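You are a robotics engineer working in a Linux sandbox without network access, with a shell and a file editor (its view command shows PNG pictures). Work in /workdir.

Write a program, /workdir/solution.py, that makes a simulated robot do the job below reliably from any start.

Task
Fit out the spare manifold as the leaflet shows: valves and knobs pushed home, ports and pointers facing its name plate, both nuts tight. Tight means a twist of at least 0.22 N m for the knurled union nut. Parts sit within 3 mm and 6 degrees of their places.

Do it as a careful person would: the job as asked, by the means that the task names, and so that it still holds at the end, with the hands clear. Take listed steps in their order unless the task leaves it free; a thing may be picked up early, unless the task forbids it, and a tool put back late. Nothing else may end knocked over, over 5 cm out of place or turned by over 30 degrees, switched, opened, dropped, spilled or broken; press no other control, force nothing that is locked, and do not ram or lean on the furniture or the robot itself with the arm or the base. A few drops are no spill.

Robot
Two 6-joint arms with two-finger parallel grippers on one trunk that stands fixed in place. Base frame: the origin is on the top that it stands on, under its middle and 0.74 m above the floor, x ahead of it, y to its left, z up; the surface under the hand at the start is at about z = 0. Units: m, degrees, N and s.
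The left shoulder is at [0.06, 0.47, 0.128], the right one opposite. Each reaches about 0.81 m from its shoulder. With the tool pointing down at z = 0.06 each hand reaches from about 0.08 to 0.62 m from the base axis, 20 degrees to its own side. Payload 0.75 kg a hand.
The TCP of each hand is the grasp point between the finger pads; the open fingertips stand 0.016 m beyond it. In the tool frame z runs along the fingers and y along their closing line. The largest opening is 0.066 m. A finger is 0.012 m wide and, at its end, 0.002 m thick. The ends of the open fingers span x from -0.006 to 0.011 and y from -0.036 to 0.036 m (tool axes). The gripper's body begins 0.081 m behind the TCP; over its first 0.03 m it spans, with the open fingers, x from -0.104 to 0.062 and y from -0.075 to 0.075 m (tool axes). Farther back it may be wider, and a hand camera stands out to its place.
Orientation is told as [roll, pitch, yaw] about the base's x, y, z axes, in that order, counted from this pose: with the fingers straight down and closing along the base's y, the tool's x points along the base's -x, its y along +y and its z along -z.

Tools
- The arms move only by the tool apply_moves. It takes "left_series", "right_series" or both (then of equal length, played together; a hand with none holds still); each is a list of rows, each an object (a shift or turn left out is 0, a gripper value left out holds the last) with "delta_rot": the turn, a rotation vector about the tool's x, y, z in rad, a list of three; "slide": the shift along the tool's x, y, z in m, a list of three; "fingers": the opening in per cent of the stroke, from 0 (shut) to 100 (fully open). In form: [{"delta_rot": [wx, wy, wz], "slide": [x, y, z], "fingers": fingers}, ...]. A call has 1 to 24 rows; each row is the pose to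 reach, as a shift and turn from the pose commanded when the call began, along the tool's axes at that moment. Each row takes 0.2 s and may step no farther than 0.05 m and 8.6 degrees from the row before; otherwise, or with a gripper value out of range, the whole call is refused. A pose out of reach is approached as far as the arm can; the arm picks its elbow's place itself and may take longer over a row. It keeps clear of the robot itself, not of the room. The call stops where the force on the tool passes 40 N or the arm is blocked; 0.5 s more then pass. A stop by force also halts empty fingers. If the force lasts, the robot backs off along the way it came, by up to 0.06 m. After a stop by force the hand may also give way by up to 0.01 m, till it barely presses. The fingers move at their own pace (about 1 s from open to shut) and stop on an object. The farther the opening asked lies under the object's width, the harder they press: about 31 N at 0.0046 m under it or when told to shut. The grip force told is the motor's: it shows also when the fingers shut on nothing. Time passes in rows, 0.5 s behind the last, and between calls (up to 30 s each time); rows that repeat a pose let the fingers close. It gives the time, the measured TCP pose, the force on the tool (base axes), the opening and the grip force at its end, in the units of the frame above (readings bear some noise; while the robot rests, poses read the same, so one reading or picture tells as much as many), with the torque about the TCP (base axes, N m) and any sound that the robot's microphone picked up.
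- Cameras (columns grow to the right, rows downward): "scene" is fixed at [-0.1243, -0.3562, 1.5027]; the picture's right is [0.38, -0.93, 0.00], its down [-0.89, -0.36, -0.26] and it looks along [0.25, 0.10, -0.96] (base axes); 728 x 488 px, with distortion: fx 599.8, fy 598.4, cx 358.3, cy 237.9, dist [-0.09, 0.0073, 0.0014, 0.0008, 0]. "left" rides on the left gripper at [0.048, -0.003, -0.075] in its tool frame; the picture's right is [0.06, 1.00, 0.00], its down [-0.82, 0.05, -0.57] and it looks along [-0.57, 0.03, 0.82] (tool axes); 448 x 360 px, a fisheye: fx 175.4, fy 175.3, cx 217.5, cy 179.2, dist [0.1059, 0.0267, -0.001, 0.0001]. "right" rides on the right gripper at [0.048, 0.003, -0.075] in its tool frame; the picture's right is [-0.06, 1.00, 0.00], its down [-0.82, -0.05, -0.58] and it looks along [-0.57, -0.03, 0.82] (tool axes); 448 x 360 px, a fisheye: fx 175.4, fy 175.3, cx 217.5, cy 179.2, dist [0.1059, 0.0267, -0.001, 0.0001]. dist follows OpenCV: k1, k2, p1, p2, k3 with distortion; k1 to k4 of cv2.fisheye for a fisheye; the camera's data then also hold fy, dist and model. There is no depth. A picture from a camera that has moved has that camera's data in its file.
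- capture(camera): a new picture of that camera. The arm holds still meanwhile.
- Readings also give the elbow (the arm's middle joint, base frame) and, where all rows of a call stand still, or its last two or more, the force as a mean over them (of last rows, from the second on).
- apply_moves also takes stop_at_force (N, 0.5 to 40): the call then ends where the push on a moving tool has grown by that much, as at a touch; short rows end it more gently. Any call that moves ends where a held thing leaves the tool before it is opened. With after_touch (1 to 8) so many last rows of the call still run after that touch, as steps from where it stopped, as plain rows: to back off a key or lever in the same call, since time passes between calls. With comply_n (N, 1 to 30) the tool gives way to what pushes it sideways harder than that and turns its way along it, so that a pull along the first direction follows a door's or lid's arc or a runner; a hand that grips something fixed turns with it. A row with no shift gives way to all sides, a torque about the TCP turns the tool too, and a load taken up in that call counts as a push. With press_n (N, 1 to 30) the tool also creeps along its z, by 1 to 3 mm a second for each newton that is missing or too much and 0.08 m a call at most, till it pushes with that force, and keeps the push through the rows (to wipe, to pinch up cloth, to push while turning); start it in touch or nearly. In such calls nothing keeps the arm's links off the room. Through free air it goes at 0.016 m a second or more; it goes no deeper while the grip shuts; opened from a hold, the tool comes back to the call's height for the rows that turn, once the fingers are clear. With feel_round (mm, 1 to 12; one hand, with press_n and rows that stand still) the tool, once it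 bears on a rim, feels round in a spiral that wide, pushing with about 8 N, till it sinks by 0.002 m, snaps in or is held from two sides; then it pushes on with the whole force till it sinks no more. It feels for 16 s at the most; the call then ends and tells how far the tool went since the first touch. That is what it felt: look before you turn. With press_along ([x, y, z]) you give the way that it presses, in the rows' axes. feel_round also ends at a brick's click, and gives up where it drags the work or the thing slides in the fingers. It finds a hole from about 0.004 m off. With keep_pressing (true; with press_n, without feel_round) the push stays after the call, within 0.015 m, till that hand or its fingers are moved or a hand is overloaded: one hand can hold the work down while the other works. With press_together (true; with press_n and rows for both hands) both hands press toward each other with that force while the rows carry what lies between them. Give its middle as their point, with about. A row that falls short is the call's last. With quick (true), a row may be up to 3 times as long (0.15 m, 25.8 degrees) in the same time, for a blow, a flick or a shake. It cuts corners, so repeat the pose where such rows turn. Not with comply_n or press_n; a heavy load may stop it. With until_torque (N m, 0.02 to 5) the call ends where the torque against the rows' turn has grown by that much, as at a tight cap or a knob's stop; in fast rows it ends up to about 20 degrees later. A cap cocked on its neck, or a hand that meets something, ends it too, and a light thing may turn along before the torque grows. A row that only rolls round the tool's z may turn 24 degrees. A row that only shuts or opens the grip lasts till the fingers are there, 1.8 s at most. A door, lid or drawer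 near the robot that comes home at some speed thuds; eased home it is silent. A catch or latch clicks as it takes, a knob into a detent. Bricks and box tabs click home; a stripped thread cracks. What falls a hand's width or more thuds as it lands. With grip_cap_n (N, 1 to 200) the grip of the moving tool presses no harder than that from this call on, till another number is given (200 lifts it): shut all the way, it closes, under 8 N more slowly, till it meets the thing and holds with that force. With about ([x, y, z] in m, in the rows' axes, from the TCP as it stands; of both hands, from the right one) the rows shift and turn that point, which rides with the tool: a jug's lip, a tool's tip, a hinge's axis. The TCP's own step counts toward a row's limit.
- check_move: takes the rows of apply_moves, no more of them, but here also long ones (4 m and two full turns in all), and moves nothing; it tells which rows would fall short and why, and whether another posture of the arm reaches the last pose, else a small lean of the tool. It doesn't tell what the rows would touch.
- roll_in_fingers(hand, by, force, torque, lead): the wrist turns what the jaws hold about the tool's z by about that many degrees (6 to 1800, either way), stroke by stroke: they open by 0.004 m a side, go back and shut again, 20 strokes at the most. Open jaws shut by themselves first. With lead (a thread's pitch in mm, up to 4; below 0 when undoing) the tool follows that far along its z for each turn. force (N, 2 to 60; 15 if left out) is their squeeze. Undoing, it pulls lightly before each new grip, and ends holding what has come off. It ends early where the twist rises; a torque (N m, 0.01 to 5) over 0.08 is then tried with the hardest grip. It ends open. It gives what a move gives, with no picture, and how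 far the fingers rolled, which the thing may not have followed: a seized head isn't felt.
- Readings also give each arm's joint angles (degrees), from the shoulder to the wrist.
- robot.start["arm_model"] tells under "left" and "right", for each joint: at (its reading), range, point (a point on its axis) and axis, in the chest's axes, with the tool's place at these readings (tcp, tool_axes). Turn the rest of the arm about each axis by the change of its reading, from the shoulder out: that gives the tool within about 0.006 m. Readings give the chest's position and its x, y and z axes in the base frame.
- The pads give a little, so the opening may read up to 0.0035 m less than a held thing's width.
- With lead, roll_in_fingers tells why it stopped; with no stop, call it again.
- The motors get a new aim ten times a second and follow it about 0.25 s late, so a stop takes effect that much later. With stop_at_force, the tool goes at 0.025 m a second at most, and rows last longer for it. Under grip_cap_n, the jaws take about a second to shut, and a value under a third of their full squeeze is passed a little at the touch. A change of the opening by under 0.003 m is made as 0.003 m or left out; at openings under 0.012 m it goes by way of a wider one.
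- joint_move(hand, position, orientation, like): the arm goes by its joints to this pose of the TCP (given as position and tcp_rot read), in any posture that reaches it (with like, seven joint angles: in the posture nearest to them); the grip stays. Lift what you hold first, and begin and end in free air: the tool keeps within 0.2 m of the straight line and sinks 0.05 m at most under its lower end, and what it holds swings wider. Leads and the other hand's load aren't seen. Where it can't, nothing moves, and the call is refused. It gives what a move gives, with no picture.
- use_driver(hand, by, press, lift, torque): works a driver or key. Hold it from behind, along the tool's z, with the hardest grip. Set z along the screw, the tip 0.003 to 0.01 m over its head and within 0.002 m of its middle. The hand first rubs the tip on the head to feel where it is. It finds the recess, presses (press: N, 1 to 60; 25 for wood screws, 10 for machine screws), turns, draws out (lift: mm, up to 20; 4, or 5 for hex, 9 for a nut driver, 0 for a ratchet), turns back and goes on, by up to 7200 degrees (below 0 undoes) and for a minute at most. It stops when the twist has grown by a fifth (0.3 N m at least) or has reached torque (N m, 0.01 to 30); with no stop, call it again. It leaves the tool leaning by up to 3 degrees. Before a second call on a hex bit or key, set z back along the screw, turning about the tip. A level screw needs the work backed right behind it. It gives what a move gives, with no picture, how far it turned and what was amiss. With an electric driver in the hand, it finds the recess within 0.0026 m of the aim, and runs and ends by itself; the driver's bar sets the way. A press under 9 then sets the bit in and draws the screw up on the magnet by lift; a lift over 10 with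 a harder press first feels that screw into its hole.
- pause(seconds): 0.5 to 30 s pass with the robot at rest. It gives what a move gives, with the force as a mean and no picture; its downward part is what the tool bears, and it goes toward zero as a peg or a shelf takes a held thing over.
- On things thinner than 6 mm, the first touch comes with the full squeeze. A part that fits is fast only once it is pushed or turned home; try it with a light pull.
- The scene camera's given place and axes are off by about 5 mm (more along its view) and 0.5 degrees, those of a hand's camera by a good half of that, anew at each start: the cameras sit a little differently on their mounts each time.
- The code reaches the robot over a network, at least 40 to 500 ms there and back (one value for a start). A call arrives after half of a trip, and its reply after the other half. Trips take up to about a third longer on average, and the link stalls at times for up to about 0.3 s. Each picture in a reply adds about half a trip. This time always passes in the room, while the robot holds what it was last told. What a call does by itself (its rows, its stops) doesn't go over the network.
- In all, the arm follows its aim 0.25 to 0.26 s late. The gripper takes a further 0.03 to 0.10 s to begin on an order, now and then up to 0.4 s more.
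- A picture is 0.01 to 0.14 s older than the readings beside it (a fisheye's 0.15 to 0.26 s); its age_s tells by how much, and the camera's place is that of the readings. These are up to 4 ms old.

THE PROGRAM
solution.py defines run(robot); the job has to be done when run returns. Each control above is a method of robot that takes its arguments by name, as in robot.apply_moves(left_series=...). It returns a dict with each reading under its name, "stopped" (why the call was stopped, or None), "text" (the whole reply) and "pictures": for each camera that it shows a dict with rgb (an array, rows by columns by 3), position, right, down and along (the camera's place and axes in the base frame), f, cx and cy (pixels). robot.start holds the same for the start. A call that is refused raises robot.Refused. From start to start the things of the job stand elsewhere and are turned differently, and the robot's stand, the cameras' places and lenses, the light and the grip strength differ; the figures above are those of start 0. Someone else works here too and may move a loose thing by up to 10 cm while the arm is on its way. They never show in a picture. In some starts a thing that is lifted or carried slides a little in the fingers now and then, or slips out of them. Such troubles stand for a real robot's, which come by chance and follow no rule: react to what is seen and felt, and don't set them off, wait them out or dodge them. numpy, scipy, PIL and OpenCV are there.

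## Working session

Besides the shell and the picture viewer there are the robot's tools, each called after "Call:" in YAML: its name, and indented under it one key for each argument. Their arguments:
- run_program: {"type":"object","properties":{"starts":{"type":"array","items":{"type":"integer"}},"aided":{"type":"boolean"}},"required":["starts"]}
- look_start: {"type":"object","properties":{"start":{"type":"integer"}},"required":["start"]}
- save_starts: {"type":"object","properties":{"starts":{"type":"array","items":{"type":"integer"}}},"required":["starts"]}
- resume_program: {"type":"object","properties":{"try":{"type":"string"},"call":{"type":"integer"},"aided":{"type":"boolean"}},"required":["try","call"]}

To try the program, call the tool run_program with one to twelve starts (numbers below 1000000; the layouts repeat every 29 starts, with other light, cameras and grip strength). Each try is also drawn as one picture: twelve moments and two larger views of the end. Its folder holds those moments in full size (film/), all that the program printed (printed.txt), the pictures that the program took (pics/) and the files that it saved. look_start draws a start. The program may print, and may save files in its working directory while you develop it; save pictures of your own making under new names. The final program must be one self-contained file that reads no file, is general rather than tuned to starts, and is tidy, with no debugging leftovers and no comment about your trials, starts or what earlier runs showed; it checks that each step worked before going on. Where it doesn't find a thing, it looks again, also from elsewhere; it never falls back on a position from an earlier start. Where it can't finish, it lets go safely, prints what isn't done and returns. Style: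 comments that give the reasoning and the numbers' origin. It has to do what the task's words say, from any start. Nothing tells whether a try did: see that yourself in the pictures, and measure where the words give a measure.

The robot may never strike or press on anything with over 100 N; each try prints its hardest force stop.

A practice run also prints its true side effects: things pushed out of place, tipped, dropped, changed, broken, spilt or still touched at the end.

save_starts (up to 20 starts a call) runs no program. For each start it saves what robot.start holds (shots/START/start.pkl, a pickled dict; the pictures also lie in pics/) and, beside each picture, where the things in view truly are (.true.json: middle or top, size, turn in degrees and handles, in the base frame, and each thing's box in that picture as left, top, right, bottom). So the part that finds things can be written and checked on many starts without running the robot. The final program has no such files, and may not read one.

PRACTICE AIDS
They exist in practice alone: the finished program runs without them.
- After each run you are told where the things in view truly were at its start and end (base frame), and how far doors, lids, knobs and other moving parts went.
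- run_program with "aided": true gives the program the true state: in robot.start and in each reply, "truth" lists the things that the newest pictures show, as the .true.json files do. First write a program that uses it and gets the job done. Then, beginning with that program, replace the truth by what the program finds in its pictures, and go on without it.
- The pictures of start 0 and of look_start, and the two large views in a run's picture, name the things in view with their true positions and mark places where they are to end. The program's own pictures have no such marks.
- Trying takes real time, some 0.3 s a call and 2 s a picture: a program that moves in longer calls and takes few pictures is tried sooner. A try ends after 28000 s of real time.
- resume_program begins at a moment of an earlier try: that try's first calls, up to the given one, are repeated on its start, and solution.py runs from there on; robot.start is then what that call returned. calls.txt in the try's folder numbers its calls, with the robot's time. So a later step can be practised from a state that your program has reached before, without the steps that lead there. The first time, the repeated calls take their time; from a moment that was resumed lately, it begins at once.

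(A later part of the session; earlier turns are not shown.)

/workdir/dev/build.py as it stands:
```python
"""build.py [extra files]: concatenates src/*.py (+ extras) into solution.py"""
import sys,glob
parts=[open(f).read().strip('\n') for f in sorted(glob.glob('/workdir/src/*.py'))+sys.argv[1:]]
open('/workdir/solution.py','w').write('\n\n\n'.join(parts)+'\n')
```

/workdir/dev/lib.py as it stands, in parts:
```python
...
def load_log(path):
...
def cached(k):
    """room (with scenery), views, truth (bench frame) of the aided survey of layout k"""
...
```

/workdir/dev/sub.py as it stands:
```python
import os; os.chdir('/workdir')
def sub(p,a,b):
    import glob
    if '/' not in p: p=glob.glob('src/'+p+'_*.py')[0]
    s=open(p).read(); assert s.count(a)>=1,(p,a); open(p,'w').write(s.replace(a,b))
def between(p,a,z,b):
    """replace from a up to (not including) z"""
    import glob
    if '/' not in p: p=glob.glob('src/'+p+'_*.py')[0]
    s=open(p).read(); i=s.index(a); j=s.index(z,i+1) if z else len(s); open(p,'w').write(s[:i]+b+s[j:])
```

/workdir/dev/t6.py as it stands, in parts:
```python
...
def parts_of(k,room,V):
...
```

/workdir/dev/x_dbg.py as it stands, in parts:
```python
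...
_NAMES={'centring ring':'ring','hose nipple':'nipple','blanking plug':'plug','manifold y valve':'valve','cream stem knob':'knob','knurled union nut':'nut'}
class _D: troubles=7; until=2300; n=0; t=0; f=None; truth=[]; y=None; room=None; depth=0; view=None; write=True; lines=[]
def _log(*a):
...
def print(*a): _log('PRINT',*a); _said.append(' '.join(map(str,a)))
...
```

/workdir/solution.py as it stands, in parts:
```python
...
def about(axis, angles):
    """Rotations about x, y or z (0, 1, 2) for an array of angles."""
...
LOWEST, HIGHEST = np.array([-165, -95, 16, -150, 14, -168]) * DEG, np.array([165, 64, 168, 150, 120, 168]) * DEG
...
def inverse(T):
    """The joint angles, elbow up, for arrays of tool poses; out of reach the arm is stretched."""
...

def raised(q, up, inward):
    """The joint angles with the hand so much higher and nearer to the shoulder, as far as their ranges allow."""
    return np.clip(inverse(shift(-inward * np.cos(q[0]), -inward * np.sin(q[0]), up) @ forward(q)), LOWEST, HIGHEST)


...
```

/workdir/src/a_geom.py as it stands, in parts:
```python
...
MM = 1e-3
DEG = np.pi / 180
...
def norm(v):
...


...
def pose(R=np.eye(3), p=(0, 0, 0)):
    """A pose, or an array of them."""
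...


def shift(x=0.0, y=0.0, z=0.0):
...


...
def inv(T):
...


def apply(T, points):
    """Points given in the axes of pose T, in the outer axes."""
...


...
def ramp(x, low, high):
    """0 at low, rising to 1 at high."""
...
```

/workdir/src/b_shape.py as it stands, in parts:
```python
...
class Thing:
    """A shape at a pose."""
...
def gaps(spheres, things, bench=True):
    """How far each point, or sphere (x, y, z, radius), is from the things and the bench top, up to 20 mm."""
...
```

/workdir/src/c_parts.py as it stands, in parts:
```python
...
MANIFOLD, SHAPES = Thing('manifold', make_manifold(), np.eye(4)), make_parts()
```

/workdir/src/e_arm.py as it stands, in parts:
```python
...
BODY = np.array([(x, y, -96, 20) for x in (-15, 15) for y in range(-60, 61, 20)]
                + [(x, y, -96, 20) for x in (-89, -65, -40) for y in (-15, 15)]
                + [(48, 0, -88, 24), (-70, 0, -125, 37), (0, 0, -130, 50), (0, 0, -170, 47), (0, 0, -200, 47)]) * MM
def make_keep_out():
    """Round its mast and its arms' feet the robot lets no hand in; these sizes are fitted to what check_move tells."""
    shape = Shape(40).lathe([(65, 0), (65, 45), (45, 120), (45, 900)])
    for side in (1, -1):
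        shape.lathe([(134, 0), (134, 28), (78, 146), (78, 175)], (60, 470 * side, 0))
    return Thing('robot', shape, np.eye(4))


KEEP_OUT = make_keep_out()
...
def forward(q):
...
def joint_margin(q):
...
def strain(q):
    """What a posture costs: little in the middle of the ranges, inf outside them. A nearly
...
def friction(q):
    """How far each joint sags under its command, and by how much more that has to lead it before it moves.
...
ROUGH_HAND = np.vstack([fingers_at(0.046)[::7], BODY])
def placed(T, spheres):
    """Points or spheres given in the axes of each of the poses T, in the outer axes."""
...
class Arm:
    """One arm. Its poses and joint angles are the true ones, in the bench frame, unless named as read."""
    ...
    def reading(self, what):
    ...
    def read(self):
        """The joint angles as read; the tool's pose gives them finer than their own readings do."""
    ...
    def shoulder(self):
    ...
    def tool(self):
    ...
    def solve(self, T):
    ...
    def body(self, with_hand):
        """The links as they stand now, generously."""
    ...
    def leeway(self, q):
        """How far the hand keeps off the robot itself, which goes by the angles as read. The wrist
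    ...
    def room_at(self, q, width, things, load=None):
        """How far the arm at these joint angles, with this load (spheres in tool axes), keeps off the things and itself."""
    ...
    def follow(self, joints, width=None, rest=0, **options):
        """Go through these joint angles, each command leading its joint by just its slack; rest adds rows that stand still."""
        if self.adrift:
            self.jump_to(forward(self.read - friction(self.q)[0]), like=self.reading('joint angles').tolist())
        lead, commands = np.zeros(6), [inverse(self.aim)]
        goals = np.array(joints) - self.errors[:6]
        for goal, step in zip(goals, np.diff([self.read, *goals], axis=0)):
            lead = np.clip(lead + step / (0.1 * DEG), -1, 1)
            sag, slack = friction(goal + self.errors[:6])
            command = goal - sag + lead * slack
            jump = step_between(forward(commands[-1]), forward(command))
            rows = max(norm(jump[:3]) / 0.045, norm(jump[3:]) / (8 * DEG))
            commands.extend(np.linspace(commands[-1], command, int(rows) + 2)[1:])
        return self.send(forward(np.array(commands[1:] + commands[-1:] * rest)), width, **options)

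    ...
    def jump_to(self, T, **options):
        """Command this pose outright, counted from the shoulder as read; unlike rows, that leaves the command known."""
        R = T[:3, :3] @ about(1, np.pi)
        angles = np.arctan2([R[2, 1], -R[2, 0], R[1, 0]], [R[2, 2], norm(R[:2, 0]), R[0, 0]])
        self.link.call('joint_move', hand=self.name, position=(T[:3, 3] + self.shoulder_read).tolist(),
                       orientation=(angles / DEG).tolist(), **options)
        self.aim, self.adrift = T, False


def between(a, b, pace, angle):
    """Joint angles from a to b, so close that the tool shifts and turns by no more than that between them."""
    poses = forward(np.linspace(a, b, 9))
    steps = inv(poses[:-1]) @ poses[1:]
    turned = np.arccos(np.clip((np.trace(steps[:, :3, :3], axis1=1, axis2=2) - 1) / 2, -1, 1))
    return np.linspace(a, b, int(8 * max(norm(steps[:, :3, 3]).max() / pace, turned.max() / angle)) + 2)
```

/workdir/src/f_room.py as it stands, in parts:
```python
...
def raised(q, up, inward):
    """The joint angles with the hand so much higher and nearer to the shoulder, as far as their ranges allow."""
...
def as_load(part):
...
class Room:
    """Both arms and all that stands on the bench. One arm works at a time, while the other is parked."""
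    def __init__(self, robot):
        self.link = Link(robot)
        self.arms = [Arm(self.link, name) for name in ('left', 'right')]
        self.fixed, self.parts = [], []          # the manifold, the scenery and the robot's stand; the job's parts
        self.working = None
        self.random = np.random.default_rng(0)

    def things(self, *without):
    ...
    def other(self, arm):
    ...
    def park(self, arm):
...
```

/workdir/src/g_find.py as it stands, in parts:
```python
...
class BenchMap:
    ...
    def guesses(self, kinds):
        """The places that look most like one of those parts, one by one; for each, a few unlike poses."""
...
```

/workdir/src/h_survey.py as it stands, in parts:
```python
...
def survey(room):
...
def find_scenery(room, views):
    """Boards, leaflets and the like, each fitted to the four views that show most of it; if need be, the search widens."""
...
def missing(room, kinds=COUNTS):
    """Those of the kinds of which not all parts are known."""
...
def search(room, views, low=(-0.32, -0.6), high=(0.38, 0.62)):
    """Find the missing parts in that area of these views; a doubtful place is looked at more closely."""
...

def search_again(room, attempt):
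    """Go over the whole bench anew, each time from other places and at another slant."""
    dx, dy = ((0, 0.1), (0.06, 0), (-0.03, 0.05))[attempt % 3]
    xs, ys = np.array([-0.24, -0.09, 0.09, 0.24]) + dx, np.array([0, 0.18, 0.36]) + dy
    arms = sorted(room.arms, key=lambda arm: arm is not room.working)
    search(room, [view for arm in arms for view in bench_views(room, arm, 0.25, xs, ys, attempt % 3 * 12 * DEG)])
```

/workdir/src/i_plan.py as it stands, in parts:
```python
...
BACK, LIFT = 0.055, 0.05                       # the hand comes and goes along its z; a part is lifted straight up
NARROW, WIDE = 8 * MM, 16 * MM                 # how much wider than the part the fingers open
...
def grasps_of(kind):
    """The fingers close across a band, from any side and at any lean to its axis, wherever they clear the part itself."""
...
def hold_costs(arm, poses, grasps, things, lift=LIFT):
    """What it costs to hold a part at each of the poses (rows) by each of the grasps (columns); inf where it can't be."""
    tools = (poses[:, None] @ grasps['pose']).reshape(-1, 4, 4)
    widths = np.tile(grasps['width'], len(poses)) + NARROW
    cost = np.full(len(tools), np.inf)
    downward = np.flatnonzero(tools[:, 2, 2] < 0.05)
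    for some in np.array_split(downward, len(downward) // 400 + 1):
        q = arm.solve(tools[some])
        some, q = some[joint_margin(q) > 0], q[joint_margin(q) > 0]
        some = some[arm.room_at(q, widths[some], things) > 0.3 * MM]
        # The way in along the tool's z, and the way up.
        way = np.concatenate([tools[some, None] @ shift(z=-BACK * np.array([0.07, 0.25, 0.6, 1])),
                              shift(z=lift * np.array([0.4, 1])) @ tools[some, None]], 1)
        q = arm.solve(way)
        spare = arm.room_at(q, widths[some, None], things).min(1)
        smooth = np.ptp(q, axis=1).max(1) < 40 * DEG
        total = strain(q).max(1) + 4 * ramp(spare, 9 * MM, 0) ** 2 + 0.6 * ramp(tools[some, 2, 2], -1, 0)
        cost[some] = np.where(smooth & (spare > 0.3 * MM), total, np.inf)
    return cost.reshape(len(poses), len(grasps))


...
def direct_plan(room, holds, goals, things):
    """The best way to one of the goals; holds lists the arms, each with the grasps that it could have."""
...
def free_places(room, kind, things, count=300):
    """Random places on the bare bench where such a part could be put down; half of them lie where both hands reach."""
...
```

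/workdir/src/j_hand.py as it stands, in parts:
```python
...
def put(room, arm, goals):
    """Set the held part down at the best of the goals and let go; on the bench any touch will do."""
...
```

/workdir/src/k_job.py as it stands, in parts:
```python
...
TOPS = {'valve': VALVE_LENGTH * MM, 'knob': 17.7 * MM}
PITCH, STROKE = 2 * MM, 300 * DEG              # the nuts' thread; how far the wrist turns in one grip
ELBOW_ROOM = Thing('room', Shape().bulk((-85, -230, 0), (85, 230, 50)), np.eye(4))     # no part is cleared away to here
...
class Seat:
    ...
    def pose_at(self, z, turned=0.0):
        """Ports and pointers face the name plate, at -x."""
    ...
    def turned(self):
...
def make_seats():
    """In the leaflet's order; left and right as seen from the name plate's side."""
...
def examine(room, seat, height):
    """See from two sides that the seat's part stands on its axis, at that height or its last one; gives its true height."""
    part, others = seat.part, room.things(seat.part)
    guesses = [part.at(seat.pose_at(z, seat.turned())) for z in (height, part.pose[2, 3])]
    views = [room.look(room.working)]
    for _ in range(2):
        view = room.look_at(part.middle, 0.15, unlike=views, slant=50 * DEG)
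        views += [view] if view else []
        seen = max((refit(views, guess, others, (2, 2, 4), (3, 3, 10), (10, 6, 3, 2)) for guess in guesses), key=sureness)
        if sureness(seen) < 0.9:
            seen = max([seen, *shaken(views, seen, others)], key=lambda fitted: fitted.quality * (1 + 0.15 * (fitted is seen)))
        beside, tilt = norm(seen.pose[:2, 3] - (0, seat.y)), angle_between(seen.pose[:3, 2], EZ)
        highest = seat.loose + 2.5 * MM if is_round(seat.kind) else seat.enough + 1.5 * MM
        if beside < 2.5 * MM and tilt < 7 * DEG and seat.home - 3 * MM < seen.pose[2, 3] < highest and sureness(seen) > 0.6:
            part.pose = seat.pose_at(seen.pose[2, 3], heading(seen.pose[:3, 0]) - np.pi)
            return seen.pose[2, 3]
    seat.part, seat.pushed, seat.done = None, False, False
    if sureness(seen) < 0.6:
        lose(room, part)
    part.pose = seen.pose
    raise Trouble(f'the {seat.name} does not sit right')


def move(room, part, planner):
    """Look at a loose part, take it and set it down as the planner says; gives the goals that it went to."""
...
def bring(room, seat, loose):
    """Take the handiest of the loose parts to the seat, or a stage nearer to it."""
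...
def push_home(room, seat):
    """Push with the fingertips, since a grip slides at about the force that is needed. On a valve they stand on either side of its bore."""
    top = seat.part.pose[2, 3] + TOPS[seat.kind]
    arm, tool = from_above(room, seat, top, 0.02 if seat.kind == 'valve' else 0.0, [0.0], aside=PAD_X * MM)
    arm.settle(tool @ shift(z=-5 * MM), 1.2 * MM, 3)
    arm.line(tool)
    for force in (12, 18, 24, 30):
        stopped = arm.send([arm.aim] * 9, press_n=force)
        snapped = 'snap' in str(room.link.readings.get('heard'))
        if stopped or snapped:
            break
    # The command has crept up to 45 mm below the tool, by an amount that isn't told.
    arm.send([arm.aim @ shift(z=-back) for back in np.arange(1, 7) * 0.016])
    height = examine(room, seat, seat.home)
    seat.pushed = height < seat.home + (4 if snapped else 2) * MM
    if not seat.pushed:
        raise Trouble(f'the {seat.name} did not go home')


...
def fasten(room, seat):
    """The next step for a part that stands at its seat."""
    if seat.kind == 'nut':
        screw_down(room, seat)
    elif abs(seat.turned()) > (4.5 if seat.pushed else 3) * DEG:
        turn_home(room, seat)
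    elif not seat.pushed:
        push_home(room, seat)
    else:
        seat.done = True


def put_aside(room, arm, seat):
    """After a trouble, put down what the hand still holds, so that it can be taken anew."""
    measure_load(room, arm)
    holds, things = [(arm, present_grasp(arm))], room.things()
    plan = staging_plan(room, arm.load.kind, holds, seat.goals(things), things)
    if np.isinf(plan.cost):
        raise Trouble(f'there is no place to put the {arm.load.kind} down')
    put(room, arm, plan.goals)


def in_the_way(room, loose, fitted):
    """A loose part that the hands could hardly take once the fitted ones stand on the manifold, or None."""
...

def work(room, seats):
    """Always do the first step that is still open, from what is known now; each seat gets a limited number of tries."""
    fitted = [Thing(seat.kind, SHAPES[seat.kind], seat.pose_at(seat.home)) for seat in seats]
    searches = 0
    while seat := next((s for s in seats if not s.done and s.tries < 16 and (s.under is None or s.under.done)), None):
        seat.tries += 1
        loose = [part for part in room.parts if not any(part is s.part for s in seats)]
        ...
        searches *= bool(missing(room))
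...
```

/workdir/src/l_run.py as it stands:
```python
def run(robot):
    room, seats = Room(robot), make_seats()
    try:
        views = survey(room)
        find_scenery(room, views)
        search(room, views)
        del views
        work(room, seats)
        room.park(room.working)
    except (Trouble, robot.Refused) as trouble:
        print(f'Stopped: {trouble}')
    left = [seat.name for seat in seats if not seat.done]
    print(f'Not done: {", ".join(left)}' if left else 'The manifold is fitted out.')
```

```bash
cd /workdir/dev; export OMP_NUM_THREADS=1; ls; cat x_probe*.py 2>/dev/null | head -50; cat > t21.py <<'E'
import lib
from lib import *
from t6 import parts_of
for k in map(int,sys.argv[1:]):
    room,V,tr=cached(k); parts_of(k,room,V)
    arm=room.arms[1]; print('errors',arm.errors[:6]/DEG,arm.errors[6:9]*1e3)
    for p in room.parts:
        b=apply(inv(arm.base),p.middle)
        if p.kind!='valve' or norm(b[:2]-(.06,-.47))>.16: continue
        print(p.pose[:3,0],b)
        G=grasps_of('valve'); T=p.pose@G['pose']; ok=T[:,2,2]<.05; G,T=G[ok],T[ok]
        q=arm.solve(T); jm=joint_margin(q)/DEG; lw=arm.leeway(q); 
        L=Arm.leeway; Arm.leeway=lambda s,q:np.ones(q.shape[:-1]); rm=arm.room_at(q,G['width']+NARROW,room.things(p)); Arm.leeway=L
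        i=np.flatnonzero((jm>-5)&(rm>0)); i=i[np.argsort(-lw[i])][:14]
        for j in i:
            q2=arm.solve(T[j]@shift(z=-BACK)); q3=arm.solve(shift(z=LIFT)@T[j])
            print('band',G['band'][j][:3,3]*1e3,'z',T[j][:3,2],'x',T[j][:3,0],'q',(q[j]/DEG).round(),'jm %.0f lw %.1f rm %.1f'%(jm[j],lw[j]*1e3,rm[j]*1e3),'back %.0f %.1f up %.0f %.1f'%(joint_margin(q2)/DEG,arm.leeway(q2)*1e3,joint_margin(q3)/DEG,arm.leeway(q3)*1e3))
E
python t21.py 6 15 | cut -c1-200
```

```text
ba.py
ba_finger.py
ba_man.py
ba_part.py
base.py
both.sh
build.py
calls.py
cam.py
d.sh
kerr.py
kerr2.py
kin.py
lag.py
lib.py
man.pkl
mont.py
ortho.py
poses.pkl
shots.py
sub.py
t1.py
t2.py
t20.py
t3.py
t4.py
t5.py
t6.py
t7.py
t8.py
tri.py
v.py
x1.py
x2.py
x3.py
x4.py
x5.py
x6.py
x7.py
x8.py
x9.py
x_dbg.py
x_exp.py
x_log.py
x_only.py
x_probe.py
import pickle
def run(robot):
    room=Room(robot); rng=np.random.default_rng(int(abs(robot.start['left_position'][1])*1e4)); out=[]
    for a in room.arms: a.jump_to(PARKED)
    mast = Thing('mast', Shape(20).lathe([(50, 0), (50, 45), (36, 70), (36, 900)]), np.eye(4))
    for a in room.arms:
        fixed=[mast]+[b.foot() for b in room.arms]+[room.other(a).body(True)]
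        n=0
        while n<260:
            near=n%3
            c=(np.array([0,0,0]) if near==0 else a.shoulder_read*(1,1,0)); r=rng.uniform(.05,.3); h=rng.uniform(-1.9,1.9)
            T=shift(*(c+(r*np.cos(h),r*np.sin(h),rng.uniform(.02,.3) if rng.random()<.4 else .025)))@yaw(rng.uniform(-3.14,3.14))@pitch(np.pi-rng.uniform(0,65)*DEG)@yaw(rng.uniform(-3.14,3.14))
            q=a.solve(T)
            if joint_margin(q)<0: continue
            s=a.room_at(q,.046,fixed)
            wide=[Thing(t.kind,t.shape,t.pose) for t in fixed]
            if s<-.008 or s>=.0199 and rng.random()<.85: continue
            qs=between(a.q,q,.12,25*DEG)
            if len(qs)>24 or a.room_at(qs[:-1],.046,fixed).min()<s: continue
            steps=[step_between(a.aim,P) for P in forward(qs[1:])]
            rows=[{'slide':x[:3].tolist(),'delta_rot':x[3:].tolist()} for x in steps]; rows[0]['fingers']=70
            try: t=robot.check_move(**{a.name+'_series':rows})['text']
            except robot.Refused as e: t='REF '+str(e)
            out.append((a.name,q,s,len(rows),t)); n+=1
    pickle.dump(out,open('probe.pkl','wb'))
errors [ 0.68  0.28 -0.28 -1.77  1.67 -0.73] [-1.37 13.61 -0.41]
[-0.82 -0.57 -0.01] [ 0.1  -0.33  0.01]
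band [ 0.  0. 14.] z [-0.4  -0.29 -0.87] x [ 0.57 -0.82  0.02] q [ 50.  -2. 142.   7.  69. -79.] jm 26 lw -4.6 rm 1.1 back 35 20.0 up 30 14.0
band [ 0.  0. 14.] z [-0.53 -0.07 -0.84] x [ 0.45 -0.87 -0.21] q [ 37.  -3. 144.  16.  68. -94.] jm 24 lw -4.7 rm 0.1 back 32 20.0 up 27 16.8
band [ 0.  0. 14.] z [-0.23 -0.5  -0.84] x [-0.66  0.72 -0.24] q [ 60.   1. 140.  -3.  72. 113.] jm 28 lw -6.0 rm 0.0 back 36 20.0 up 32 6.9
band [ 0.  0. 14.] z [-0.4  -0.29 -0.87] x [-0.57  0.82 -0.02] q [ 48.  -2. 142.   6.  69. 100.] jm 26 lw -6.5 rm 1.1 back 34 20.0 up 30 8.3
band [ 0.  0. 14.] z [-0.53 -0.07 -0.84] x [-0.45  0.87  0.21] q [ 35.  -3. 145.  15.  68.  84.] jm 23 lw -7.2 rm 0.1 back 32 20.0 up 27 9.3
band [ 0.  0. 14.] z [-0.23 -0.5  -0.84] x [ 0.66 -0.72  0.24] q [ 62.   2. 139.  -2.  72. -66.] jm 29 lw -7.7 rm 0.0 back 36 20.0 up 32 10.4
band [ 0.  0. 14.] z [-0.04 -0.36 -0.93] x [ 0.6  -0.75  0.27] q [ 68.  -9. 146.  -6.  63. -55.] jm 22 lw -9.8 rm 4.6 back 30 20.0 up 26 7.0
band [ 0.  0. 14.] z [-0.34  0.06 -0.94] x [ 0.5  -0.83 -0.23] q [ 38. -15. 153.  17.  57. -97.] jm 15 lw -10.0 rm 0.5 back 23 12.9 up 20 1.7
band [0. 0. 7.] z [-0.34  0.06 -0.94] x [ 0.5  -0.83 -0.23] q [ 35. -16. 153.  17.  58. -99.] jm 15 lw -10.6 rm 1.6 back 23 12.7 up 20 0.6
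band [ 0.  0. 14.] z [-0.2  -0.16 -0.97] x [ 0.57 -0.82  0.02] q [ 54. -15. 150.   4.  59. -74.] jm 18 lw -11.1 rm 5.8 back 26 20.0 up 23 10.3
band [ 0.  0. 14.] z [-0.34  0.06 -0.94] x [-0.5   0.83  0.23] q [ 35. -16. 153.  16.  59.  81.] jm 15 lw -11.2 rm 4.8 back 23 13.2 up 21 0.7
band [ 0.  0. 14.] z [ 0.12 -0.55 -0.83] x [-0.59  0.63 -0.5 ] q [ 77.  -1. 143. -14.  70. 137.] jm 25 lw -11.3 rm 3.7 back 32 20.0 up 29 0.9
band [ 0.  0. 14.] z [-0.2  -0.16 -0.97] x [ 0.57 -0.82  0.02] q [ 54. -14. 150.   4.  58. -74.] jm 18 lw -11.4 rm 1.5 back 25 20.0 up 23 7.5
band [ 0.  0. 14.] z [-0.04 -0.36 -0.93] x [-0.6   0.75 -0.27] q [ 66. -10. 147.  -7.  64. 123.] jm 21 lw -11.6 rm 4.6 back 29 20.0 up 26 2.8
errors [-0.11  0.37 -0.54 -0.34 -2.06 -2.03] [-14.24  -6.26  -0.58]
[-0.16 -0.99 -0.02] [ 0.04 -0.33  0.01]
band [ 0.  0. 14.] z [-0.32 -0.42 -0.85] x [ 0.94 -0.28 -0.21] q [  71.    2.  138.   10.   71. -101.] jm 30 lw -2.6 rm 0.3 back 38 20.0 up 33 17.0
band [ 0.  0. 14.] z [-0.32 -0.42 -0.85] x [-0.94  0.28  0.21] q [ 69.   2. 138.   9.  71.  78.] jm 30 lw -2.8 rm 0.3 back 38 20.0 up 33 13.0
band [ 0.  0. 14.] z [-0.06 -0.48 -0.88] x [-0.99  0.16 -0.02] q [ 82.   1. 138.  -0.  70.  91.] jm 30 lw -3.5 rm 1.2 back 38 20.0 up 33 13.0
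band [ 0.  0. 14.] z [ 0.19 -0.5  -0.84] x [-0.97  0.03 -0.24] q [ 94.   2. 138. -10.  72. 105.] jm 30 lw -3.6 rm 0.1 back 37 20.0 up 34 14.2
band [ 0.  0. 14.] z [ 0.19 -0.5  -0.84] x [ 0.97 -0.03  0.24] q [ 95.   3. 138.  -9.  71. -74.] jm 30 lw -3.6 rm 0.1 back 37 20.0 up 34 13.5
band [0. 0. 7.] z [-0.87  0.02 -0.5 ] x [ 0.47 -0.29 -0.83] q [  36.   16.  141.   33.   79. -150.] jm 18 lw -4.8 rm 1.7 back 21 20.0 up 24 10.4
band [ 0.  0. 14.] z [-0.06 -0.48 -0.88] x [ 0.99 -0.16  0.02] q [ 83.   1. 138.   1.  70. -87.] jm 30 lw -5.1 rm 1.2 back 38 20.0 up 33 14.6
band [ 0.  0. 14.] z [-0.87  0.02 -0.5 ] x [ 0.47 -0.29 -0.83] q [  38.   16.  142.   34.   78. -150.] jm 18 lw -5.4 rm 1.1 back 21 16.7 up 24 9.1
band [ 0.  0. 14.] z [-0.71 -0.05 -0.7 ] x [-0.68  0.28  0.68] q [ 44.   6. 144.  29.  71.  39.] jm 24 lw -5.8 rm 3.3 back 32 17.9 up 27 11.8
band [ 0.  0. 14.] z [ 0.68 -0.28 -0.68] x [-0.71 -0.05 -0.7 ] q [119.   7. 142. -28.  74. 142.] jm 26 lw -6.3 rm 3.4 back 28 20.0 up 28 11.2
band [ 0.  0. 14.] z [-0.87  0.02 -0.5 ] x [ 0.47 -0.29 -0.83] q [  37.   15.  142.   33.   79. -150.] jm 18 lw -6.4 rm 3.3 back 21 19.6 up 25 10.9
band [ 0.  0. 14.] z [ 0.47 -0.29 -0.83] x [-0.87  0.02 -0.5 ] q [109.  -3. 145. -22.  67. 129.] jm 23 lw -6.7 rm 3.9 back 31 20.0 up 27 10.6
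band [ 0.  0. 14.] z [-0.28 -0.19 -0.94] x [ 0.95 -0.22 -0.24] q [  69.  -10.  147.   13.   60. -108.] jm 21 lw -6.9 rm 4.9 back 29 20.0 up 26 11.4
band [ 0.  0. 14.] z [ 0.47 -0.29 -0.83] x [-0.87  0.02 -0.5 ] q [109.  -2. 145. -23.  66. 130.] jm 23 lw -7.0 rm 0.2 back 31 18.7 up 26 8.3
```

```bash
cd /workdir/dev; export OMP_NUM_THREADS=1; cat > t22.py <<'E'
import lib
from lib import *
room,V,tr=cached(0)
D=[d for f in glob.glob('/workdir/runs/021_*/probe.pkl') for d in pickle.load(open(f,'rb'))]
import collections,re
print(collections.Counter(re.sub(r'[-\d.]+','#',d[4])[:150] for d in D).most_common(8))
rows=[]
for n,q,s,nr,t in D:
    a=room.arms[n=='right']; a.errors[:]=0
    T=forward(q); p=T[:3,3]
    hand=placed(T,ROUGH_HAND)+np.r_[a.shoulder_read,0]
    g=gaps(hand,[KEEP_OUT],bench=False); lw=a.leeway(q)
    foot=norm(p[:2])<.25
    rows.append((foot,g.min(),lw,g.argmin()<len(ROUGH_HAND)-len(BODY),'short' in t and 'No row' not in t,p[2]+.128,norm(p[:2]),T[2,2],t))
for foot in (1,0):
  for fing in (0,1):
    print('foot',foot,'finger',fing,end=': ')
    for lo in range(-24,12,4):
        r=[x for x in rows if x[0]==foot and x[3]==fing and abs(x[1]-x[2])<1e-6 and lo<=x[1]*1e3<lo+4]
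        print('%d:%d/%d'%(lo,sum('itself' in x[-1] or 'robot' in x[-1] for x in r),len(r)),end=' ')
    print()
E
python t22.py | cut -c1-1500; cat /tmp/o1 /tmp/o2 | cut -c1-150 | tail -12
```

```text
[('every row is in reach', 1138), ("right hand would fall short: row # (row #: the arm would meet the robot's body; short by # m and # degrees; no clear posture reaches the last pose fro", 81), ("left hand would fall short: row # (row #: the arm would meet the robot's body; short by # m and # degrees; no clear posture reaches the last pose from", 80), ('left hand would fall short: row # (row #: joint # at its end (# is at the shoulder); short by # m and # degrees; another posture of the arm reaches th', 40), ('left hand would fall short: row #, # (row #: joint # at its end (# is at the shoulder); short by # m and # degrees; another posture of the arm reaches', 30), ('left hand would fall short: row #, #, # (row #: joint # at its end (# is at the shoulder); short by # m and # degrees; another posture of the arm reac', 30), ('right hand would fall short: row #, # (row #: joint # at its end (# is at the shoulder); short by # m and # degrees; another posture of the arm reache', 29), ('right hand would fall short: row # (row #: joint # at its end (# is at the shoulder); short by # m and # degrees; another posture of the arm reaches t', 25)]
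foot 1 finger 0: -24:14/16 -20:9/16 -16:11/20 -12:10/20 -8:8/24 -4:5/17 0:1/23 4:1/21 8:0/17 
foot 1 finger 1: -24:14/14 -20:10/10 -16:19/25 -12:17/20 -8:8/18 -4:5/18 0:1/9 4:1/8 8:0/12 
foot 0 finger 0: -24:0/2 -20:0/6 -16:1/15 -12:1/17 -8:1/16 -4:0/14 0:0/17 4:0/15 8:0/13 
foot 0 finger 1: -24:0/0 -20:1/3 -16:3/4 -12:1/5 -8:3/6 -4:1/4 0:0/0 4:0/2 8:0/2 
1 moves 18 t 888 calls 438 cpu 59   vaL(-53,-43|h14 l90 c0.8)>0.0 STAGE(-123,41,0.0) knL(-75,79|h7 l105 c1.4)>0.0 STAGE(-153,128,0.0) knL(-89,335|h7 l
3 moves 17 t 815 calls 414 cpu 82   riL(122,406|h0 l0 c0.3)>0.3 STAGE(-151,152,2.9) knL(-57,307|h7 l90 c0.6)>0.2 STAGE(-178,252,3.8) knL(26,311|h7 l75
5 moves 16 t 815 calls 406 cpu 58   knL(205,294|h7 l90 c1.3)>0.1 STAGE(-121,83,3.5) knR(69,20|h-12 l105 c2.2)>0.1 STAGE(154,-29,3.8)
7 moves 15 t 860 calls 403 cpu 62   nuL(328,265|h15 l30 c2.0)>0.2 STAGE(-108,-124,2.0) vaR(-168,-26|h58 l81 c4.7)>1.1
9 moves 16 t 848 calls 417 cpu 50   knL(208,308|h-12 l135 c2.1)>0.3 STAGE(-114,236,4.4) knL(-200,84|h-12 l90 c2.8)>0.6 STAGE(105,123,3.9)
11 moves 16 t 813 calls 398 cpu 42   knR(-80,-6|h7 l90 c2.0)>0.0 STAGE(179,-266,0.0) knR(-81,-7|h7 l90 c1.3)>0.0 STAGE(-161,-69,0.0)
13 moves 15 t 843 calls 408 cpu 47   knL(-183,193|h7 l90 c0.6)>0.3 STAGE(-137,18,3.5)
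15 moves 32 t 749 calls 370 cpu 45 LEFT ['valve 4', 'knob 4'] !!valve 4: no hand can take the valve and set it down !!valve 4: no hand can take the va
17 moves 16 t 818 calls 409 cpu 57   vaR(-4,-222|h14 l120 c1.8)>0.2 STAGE(-200,-15,4.1) knL(81,128|h-12 l105 c1.9)>0.1 STAGE(117,81,3.5)
19 moves 14 t 803 calls 399 cpu 38   
21 moves 14 t 827 calls 409 cpu 32   
23 moves 16 t 876 calls 431 cpu 47   knL(-78,224|h-12 l120 c2.0)>0.2 STAGE(-170,-65,4.4) knL(87,163|h-12 l105 c1.9)>0.1 STAGE(117,81,3.5)
```

```bash
cd /workdir/dev; export OMP_NUM_THREADS=1; cat d.sh calls.py; grep -n "PRINT\|STOPPED" ../runs/020_start0/dbg.txt | cut -c1-260 | head -20; cat > t23.py <<'E'
from lib import *
import re,collections
c=collections.Counter()
for f in glob.glob('/workdir/runs/0[12][089]_start*/log.pkl'):
    try: L=load_log(os.path.dirname(f))
    except Exception as e: continue
    for l in L:
        t=l[2].get('text','')
        for line in t.split('\n'):
            if not re.match(r'^(left|right|chest|t:|truth)',line): c[re.sub(r'[-\d.]+','#',line)[:170]]+=1
for k,v in c.most_common(30): print(v,k)
E
python t23.py
```

```text
#!/bin/bash
# d.sh RUN first last [grep -v pattern]
awk -v a=$2 -v b=$3 '$1>=a && $1<=b' /workdir/runs/$1/dbg.txt | grep -v "${4:-recognise\|^[0-9]* [0-9]*s *put [0-9]\|put at\|sink from}" | sed -e 's/ tilt/ t/; s/  */ /g; s/\[ /[/g; s/ vs last \[[^]]*\]//; s/the commanded pose is now the measured one//; s/ [0-9]*s / /' | cut -c1-${W:-150}
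"""calls.py RUN first last"""
from lib import *
L=load_log('/workdir/runs/'+sys.argv[1])
for i in range(int(sys.argv[2]),min(len(L),int(sys.argv[3])+1)):
    n,k,r=L[i]
    if n!='apply_moves': print(i,n,k if n!='capture' else ''); continue
    h='left' if 'left_series' in k else 'right'; rows=k[h+'_series']; np.set_printoptions(precision=1)
    print(i,h[0],len(rows),np.array(rows[-1]['slide'])*1e3,np.array(rows[-1]['delta_rot'])/DEG,rows[0].get('fingers','') and round(rows[0]['fingers']),{a:b for a,b in k.items() if 'series' not in a} or '','->',np.array(r[h+'_position'])*1e3,'F',np.array(r[h+'_contact_force']),'Tz',r[h+'_ft_torque'][2],'w',r[h+'_width'],r['stopped'] or '',r.get('heard') or '', np.array(r[h+'_joint angles'])[[0,1,3,4,5,6]] if len(sys.argv)>4 else '')
92:217 337s PRINT valve 4: the fingers met something
97:227 356s PRINT valve 4: the fingers met something
102:237 375s PRINT valve 4: the fingers met something
107:247 395s PRINT valve 4: the fingers met somethingTraceback (most recent call last):
  File "/workdir/dev/t23.py", line 8, in <module>
    t=l[2].get('text','')
      ^^^^^^^^
AttributeError: 'tuple' object has no attribute 'get'
```

```bash
cd /workdir/dev; export OMP_NUM_THREADS=1; sed -i 's#0\[12\]\[089\]_start\*#020_start[02]#' t23.py; python t23.py | cut -c1-220; python - <<'E'
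from lib import *
L=load_log('/workdir/runs/020_start0')
for i in range(211,218):
    t=L[i][2].get('text','')
    print(i,L[i][0],[l for l in t.split('\n') if not l.startswith(('left','chest','truth'))][:3], t[-200:] if i==215 else '')
E
python calls.py 020_start0 210 218 | cut -c1-200
```

```text
206 taken
11 heard: snap
211 capture ['taken'] 
212 apply_moves ['t: 328.3', 'right_position: [0.1922, -0.5565, 0.0594]', 'right_tcp_rot: [4.5, -23.0, 58.7]'] 
213 apply_moves ['t: 329.9', 'right_position: [0.1922, -0.5572, 0.0572]', 'right_tcp_rot: [4.7, -23.0, 58.4]'] 
214 apply_moves ['t: 330.9', 'right_position: [0.1902, -0.5526, 0.0544]', 'right_tcp_rot: [5.9, -21.9, 62.7]'] 
215 apply_moves ['t: 332.9', 'right_position: [0.1935, -0.5551, 0.0568]', 'right_tcp_rot: [5.8, -21.6, 64.0]'] right_elbow: [0.0399, -0.4439, 0.4321]
right joints allow a turn about the tool's z of: [10.0, 0.0]
chest position: [-0.0, -0.0, 0.1281]
chest axes: [[1.0, 0.0, 0.0], [0.0, 1.0, 0.0], [0.0, 0.0, 1.0]]
216 apply_moves ['t: 334.8', 'right_position: [0.1927, -0.5536, 0.0568]', 'right_tcp_rot: [6.2, -21.1, 65.2]'] 
217 apply_moves ['t: 336.8', 'right_position: [0.1857, -0.5748, 0.1082]', 'right_tcp_rot: [6.9, -21.2, 64.3]'] 
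210 r 11 [-13.1  23.8  46.2] [ 30.  -25.2  53.4] 70  -> [ 187.  -565.2   76.4] F [ 5.1 -7.9  0. ] Tz 0.16 w 0.046   
211 capture 
212 r 5 [-1.1 -1.1 23.4] [ 0.1 -0.2  0.2]   -> [ 192.2 -556.5   59.4] F [ 1.3 -1.5  5.1] Tz 0.21 w 0.046   
213 r 5 [ 0.5 -0.8  0.2] [0.2 0.1 0. ]   -> [ 192.2 -557.2   57.2] F [ 1.9 -2.2  2.7] Tz 0.17 w 0.046   
214 r 6 [-1.   2.2 34.7] [-1.1 -0.6 -0.1]   -> [ 190.2 -552.6   54.4] F [-4.4  4.8 -1.9] Tz -0.14 w 0.046   
215 r 7 [-0.7  0.   1.4] [ 0. -0. -0.]   -> [ 193.5 -555.1   56.8] F [-0.2 -0.5  6.7] Tz 0.11 w 0.046   
216 r 7 [-0.7  0.   1.4] [ 0. -0. -0.]   -> [ 192.7 -553.6   56.8] F [ 3.1 -1.9  4. ] Tz 0.16 w 0.046   
217 r 7 [  1.1   1.  -61.3] [0.7 0.5 0.3]   -> [ 185.7 -574.8  108.2] F [ 2.3 -2.2 -7. ] Tz -0.01 w 0.046   
218 r 7 [-26.6 -49.1 -26.6] [-20.4  22.4 -25.2] 100  -> [ 238.5 -581.5  141. ] F [-6.1  2.1 -0.7] Tz -0.02 w 0.0659   
```

```bash
cd /workdir/dev; export OMP_NUM_THREADS=1; cat /tmp/o1 /tmp/o2 | grep -c . ; grep LEFT /tmp/o1 /tmp/o2 | cut -c1-100; python - <<'E'
from sub import *
sub('e','''    """Round its mast and its arms' feet the robot lets no hand in; these sizes are fitted to what check_move tells."""''',
'''    """Round its mast and its arms' feet the robot lets no hand in; these sizes are fitted to what check_move tells.
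    Within 10 mm of them it may still hold the hand back, which does no harm: the grasp falls short and another is tried."""''')
sub('e','[(134, 0), (134, 28), (78, 146), (78, 175)]','[(125, 0), (125, 28), (69, 146), (69, 175)]')
sub('e','''            self.jump_to(forward(self.read - friction(self.q)[0]), like=self.reading('joint angles').tolist())
''','''            self.anchor()
''')
sub('e','''        self.aim, self.adrift = T, False
''','''        self.aim, self.adrift = T, False

    def anchor(self):
        """Make the command known again by commanding the present pose; failing that, a stop has left it at the reading."""
        try:
            self.jump_to(forward(self.read - friction(self.q)[0]), like=self.reading('joint angles').tolist())
        except self.link.robot.Refused:
            self.aim, self.adrift = forward(self.read), False
''')
sub('i','''        total = strain(q).max(1) + 4 * ramp(spare, 9 * MM, 0) ** 2 + 0.6 * ramp(tools[some, 2, 2], -1, 0)
''','''        total = strain(q).max(1) + 4 * ramp(spare, 9 * MM, 0) ** 2 + 0.6 * ramp(tools[some, 2, 2], -1, 0)
        total += 3 * ramp(arm.leeway(q[:, 0]), 15 * MM, 0)
''')
sub('k','''    seat.part, seat.pushed, seat.done = None, False, False
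''','''    if seat.pushed:                            # it has snapped on and can't have gone: the sight was poor
        part.pose = guesses[0].pose
        return height
    seat.part, seat.done = None, False
''')
sub('k','''    height = examine(room, seat, seat.home)
    seat.pushed = height < seat.home + (4 if snapped else 2) * MM
''','''    seat.pushed = snapped
    seat.pushed = examine(room, seat, seat.home) < seat.home + (4 if snapped else 2) * MM
''')
sub('k','''def put_aside(room''','''def check_turns(room, seats):
    """The work on its neighbours may have turned a valve or knob; its seat is then open again."""
    for seat in seats:
        if seat.pushed:
            examine(room, seat, seat.home)
            seat.done = abs(seat.turned()) <= ASKEW


def put_aside(room''')
sub('k','''    elif abs(seat.turned()) > (4.5 if seat.pushed else 3) * DEG:''','''    elif abs(seat.turned()) > (ASKEW if seat.pushed else ASKEW / 1.5):''')
sub('k','''PITCH, STROKE =''','''ASKEW = 4.5 * DEG                              # the 6 allowed, less what the pictures may be off by
PITCH, STROKE =''')
open('/workdir/src/l_run.py','w').write('''def wind_up(room):
    """Put down whatever is still held, and take the hands clear."""
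    for arm in room.arms:
        if arm.load:
            put(room, arm, free_places(room, arm.load.kind, room.things()))
    if room.working:
        room.park(room.working)


def take_stock(room):
    views = survey(room)
    find_scenery(room, views)
    search(room, views)


def run(robot):
    room, seats = Room(robot), make_seats()
    if attempt(room, 'Survey', take_stock):
        work(room, seats)
        attempt(room, 'Last check', check_turns, seats)
        work(room, seats)
    any(attempt(room, 'Winding up', wind_up) for _ in range(3))
    left = [seat.name for seat in seats if not seat.done]
    print(f'Not done: {", ".join(left)}' if left else 'The manifold is fitted out.')
''')
between('k','def work(room, seats):',None,'') if False else None
s=open('/workdir/src/k_job.py').read(); s=s[:s.index('def work(room, seats):')]
s+='''def advance(room, seat, seats):
    """Do what the seat needs next, from what is known now."""
    loose = [part for part in room.parts if not any(part is s.part for s in seats)]
    fitted = [Thing(s.kind, SHAPES[s.kind], s.pose_at(s.home)) for s in seats]
    room.searches *= bool(missing(room))
    if holding := [arm for arm in room.arms if arm.load]:
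        put_aside(room, holding[0], seat)
    elif missing(room) and room.searches < 3:
        search_again(room)
    elif seat.part:
        fasten(room, seat)
    elif part := in_the_way(room, loose, fitted):
        move(room, part, lambda holds, things: direct_plan(room, holds, free_places(room, part.kind, things + [ELBOW_ROOM]), things))
    elif mine := [part for part in loose if part.kind == seat.kind]:
        bring(room, seat, mine)


def attempt(room, name, step, *arguments):
    """Do a step and tell whether it worked; what went wrong is printed."""
    try:
        step(room, *arguments)
    except (Trouble, room.link.robot.Refused) as trouble:
        print(f'{name}: {trouble}')
        return False
    return True


def work(room, seats):
    """Always work at the first seat that is still open; each gets a limited number of tries."""
    while seat := next((s for s in seats if not s.done and s.tries < 16 and (s.under is None or s.under.done)), None):
        seat.tries += 1
        attempt(room, seat.name, advance, seat, seats)
'''
open('/workdir/src/k_job.py','w').write(s)
sub('h','''def search_again(room, attempt):
    """Go over the whole bench anew, each time from other places and at another slant."""
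    dx, dy = ((0, 0.1), (0.06, 0), (-0.03, 0.05))[attempt % 3]
''','''def search_again(room):
    """Go over the whole bench anew, each time from other places and at another slant."""
    dx, dy, slant = ((0, 0.1, 0), (0.06, 0, 12 * DEG), (-0.03, 0.05, 24 * DEG))[room.searches]
    room.searches += 1
''')
sub('h','attempt % 3 * 12 * DEG)])','slant)])')
sub('f','''        self.working = None
        self.random''','''        self.working = None                      # the arm that isn't parked
        self.searches = 0                        # how often the bench has been gone over for what is missing now
        self.random''')
E
cat /tmp/bash_jobs.1000/e7d94f3080c2/rc; cat both.sh; python t6.py hard 6 15 | cut -c1-400
```

```text
27
/tmp/o1:6 moves 29 t 723 calls 357 cpu 49 LEFT ['valve 4', 'knob 4'] !!valve 4: no hand can take the
/tmp/o2:15 moves 32 t 749 calls 370 cpu 45 LEFT ['valve 4', 'knob 4'] !!valve 4: no hand can take th
#!/bin/bash
# both.sh script: runs it on the even and odd layouts in parallel
export OMP_NUM_THREADS=1; cd /workdir/dev
python $1 /tmp/p1 $(seq 0 2 28) > /tmp/o1 2>&1 &  python $1 /tmp/p2 $(seq 1 2 27) > /tmp/o2 2>&1; wait; sort -n /tmp/o1 /tmp/o2
python - <<'E'
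from lib import *
if os.path.exists('/tmp/p1'):
    a=[pickle.load(open(f,'rb')) for f in ('/tmp/p1','/tmp/p2')]; ims=a[0][0]+a[1][0]; names=a[0][1]+a[1][1]
    if ims: tile(ims[:48],8,(190,190),names=names)
    os.remove('/tmp/p1')
E
6 moves 17 t 864 calls 423 cpu 59   vaR(-170,-320|h14 l90 c4.3)>1.0 STAGE(-152,-241,4.1) knL(166,177|h7 l105 c1.3)>0.1 STAGE(126,0,3.6) knL(-66,65|h-12 l105 c2.3)>0.4 STAGE(-161,156,3.7)
15 moves 24 t 909 calls 443 cpu 87   vaR(-238,-309|h14 l90 c4.5)>1.0 STAGE(-152,-241,4.1) knL(271,249|h-12 l105 c1.8)>0.1 STAGE(105,120,3.9) knL(303,312|h-12 l120 c2.0)>0.1 STAGE(173,-42,3.6) !!knob 4: the left arm finds no way !!knob 4: the left arm finds no way !!knob 4: the left arm finds no way !!knob 4: the left arm finds no way !!knob 4: the left arm finds no way !!knob 4: the left arm findscat: /tmp/bash_jobs.1000/e7d94f3080c2/rc: No such file or directory
```

```bash
cd /workdir/dev; export OMP_NUM_THREADS=1; cat > t24.py <<'E'
import lib, t6
from lib import *
R=Room.route
def route(self,arm,goal,width):
    try: return R(self,arm,goal,width)
    except Trouble:
        things=self.things()+[self.other(arm).body(with_hand=True)]; load=as_load(arm.load)
        print('NOWAY',arm.name,'from',(arm.q/DEG).round(),arm.tool[:3,3]*1e3,'to',(goal/DEG).round(),(arm.shoulder@forward(goal))[:3,3]*1e3,'load',arm.load and arm.load.kind, traceback.extract_stack()[-3].name)
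        lifts = [(0, 0), (0.04, 0), (0.08, 0.01), (0.13, 0.03), (0.18, 0.07), (0.22, 0.13), (0.15, -0.08)]
        for q in (arm.q,goal):
            print([round(1e3*float(arm.room_at(between(q,raised(q,*l),.012,4*DEG),width,things,load).min()),1) for l in lifts],'leeway',arm.leeway(q)*1e3)
        for l in lifts:
            Q=between(raised(arm.q,*l),raised(goal,*l),.012,4*DEG); r=arm.room_at(Q,width,things,load); i=r.argmin(); print(l,r[i]*1e3,i,len(Q),arm.leeway(Q[i])*1e3,[(t.kind,round(1e3*float(arm.room_at(Q[i],width,[t],load)))) for t in things if arm.room_at(Q[i],width,[t],load)<.012][:4])
        raise SystemExit
import traceback
Room.route=route
t6.dry(int(sys.argv[1]))
E
python t24.py 15 | cut -c1-250
```

```text
NOWAY left from [-87.  10. 123.  69.  47.   6.] [-67.5  102.36  75.58] to [ -42.   47.   68.  -58.   60. -143.] [115.37  -7.38  34.61] load knob hover
[11.0, -9.7, -9.6, -10.9, -8.7, -6.2, -11.4] leeway 20.0
[13.0, 13.0, 13.0, 13.0, 13.0, 13.0, 13.0] leeway 20.0
(0, 0) -57.63571968989343 34 75 20.0 [('manifold', -41), ('mast', -41), ('arm', -41), ('arm', -41)]
(0.04, 0) -43.25362557965917 43 76 20.0 [('manifold', -22), ('mast', -1), ('arm', -1), ('arm', -1)]
(0.08, 0.01) -19.53738397567353 52 75 20.0 [('manifold', -10), ('valve', -4), ('valve', -13), ('knob', -20)]
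(0.13, 0.03) -14.536590730253424 55 75 20.0 [('valve', 9), ('valve', -15), ('knob', -2), ('knob', -5)]
(0.18, 0.07) 6.150664674730641 56 75 20.0 [('knob', 6)]
(0.22, 0.13) 20.0 0 75 20.0 []
(0.15, -0.08) -15.068923681194672 34 78 20.0 [('valve', -15), ('knob', -6)]
```

```bash
cd /workdir/dev; export OMP_NUM_THREADS=1; python - <<'E'
from sub import *
sub('f','''def raised(q, up, inward):
    """The joint angles with the hand so much higher and nearer to the shoulder, as far as their ranges allow."""
    return np.clip(inverse(shift(-inward * np.cos(q[0]), -inward * np.sin(q[0]), up) @ forward(q)), LOWEST, HIGHEST)
''','''# Where a hand may go first, and come from last, on its way: outward from the shoulder, to its left, and up.
DETOURS = [(0, 0, 0.04), (-0.01, 0, 0.08), (-0.03, 0, 0.13), (-0.07, 0, 0.18), (-0.13, 0, 0.22), (0.08, 0, 0.15),
           (-0.1, 0, 0.08), *((out, side, 0.17) for out in (-0.06, 0.03) for side in (-0.13, 0.13))]


def raised(q, detour):
    """The joint angles with the hand so displaced, as far as their ranges allow."""
    return np.clip(inverse(shift(*about(2, q[0]) @ detour) @ forward(q)), LOWEST, HIGHEST)
''')
sub('f','''        lifts = [(0, 0), (0.04, 0), (0.08, 0.01), (0.13, 0.03), (0.18, 0.07), (0.22, 0.13), (0.15, -0.08)]
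        starts, goals = ([tuple(raised(q, *lift) if any(lift) else q) for lift in lifts] for q in ends)
''','''        starts, goals = ([tuple(q)] + [tuple(raised(q, detour)) for detour in DETOURS] for q in ends)
''')
E
python t6.py hard 15 | cut -c1-400; cd ..; python dev/build.py dev/x_dbg.py; sed -i 's/troubles=7; until=2300/troubles=12; until=2300/' solution.py
```

```text
15 moves 18 t 901 calls 441 cpu 57   vaR(-238,-309|h14 l90 c4.5)>1.0 STAGE(-152,-241,4.1) knL(271,249|h-12 l105 c1.8)>0.1 STAGE(105,120,3.9) knL(303,312|h-12 l120 c2.0)>0.1 STAGE(173,-42,3.6) knL(-49,111|h-12 l120 c2.6)>1.3 STAGE(124,-25,3.6)
```

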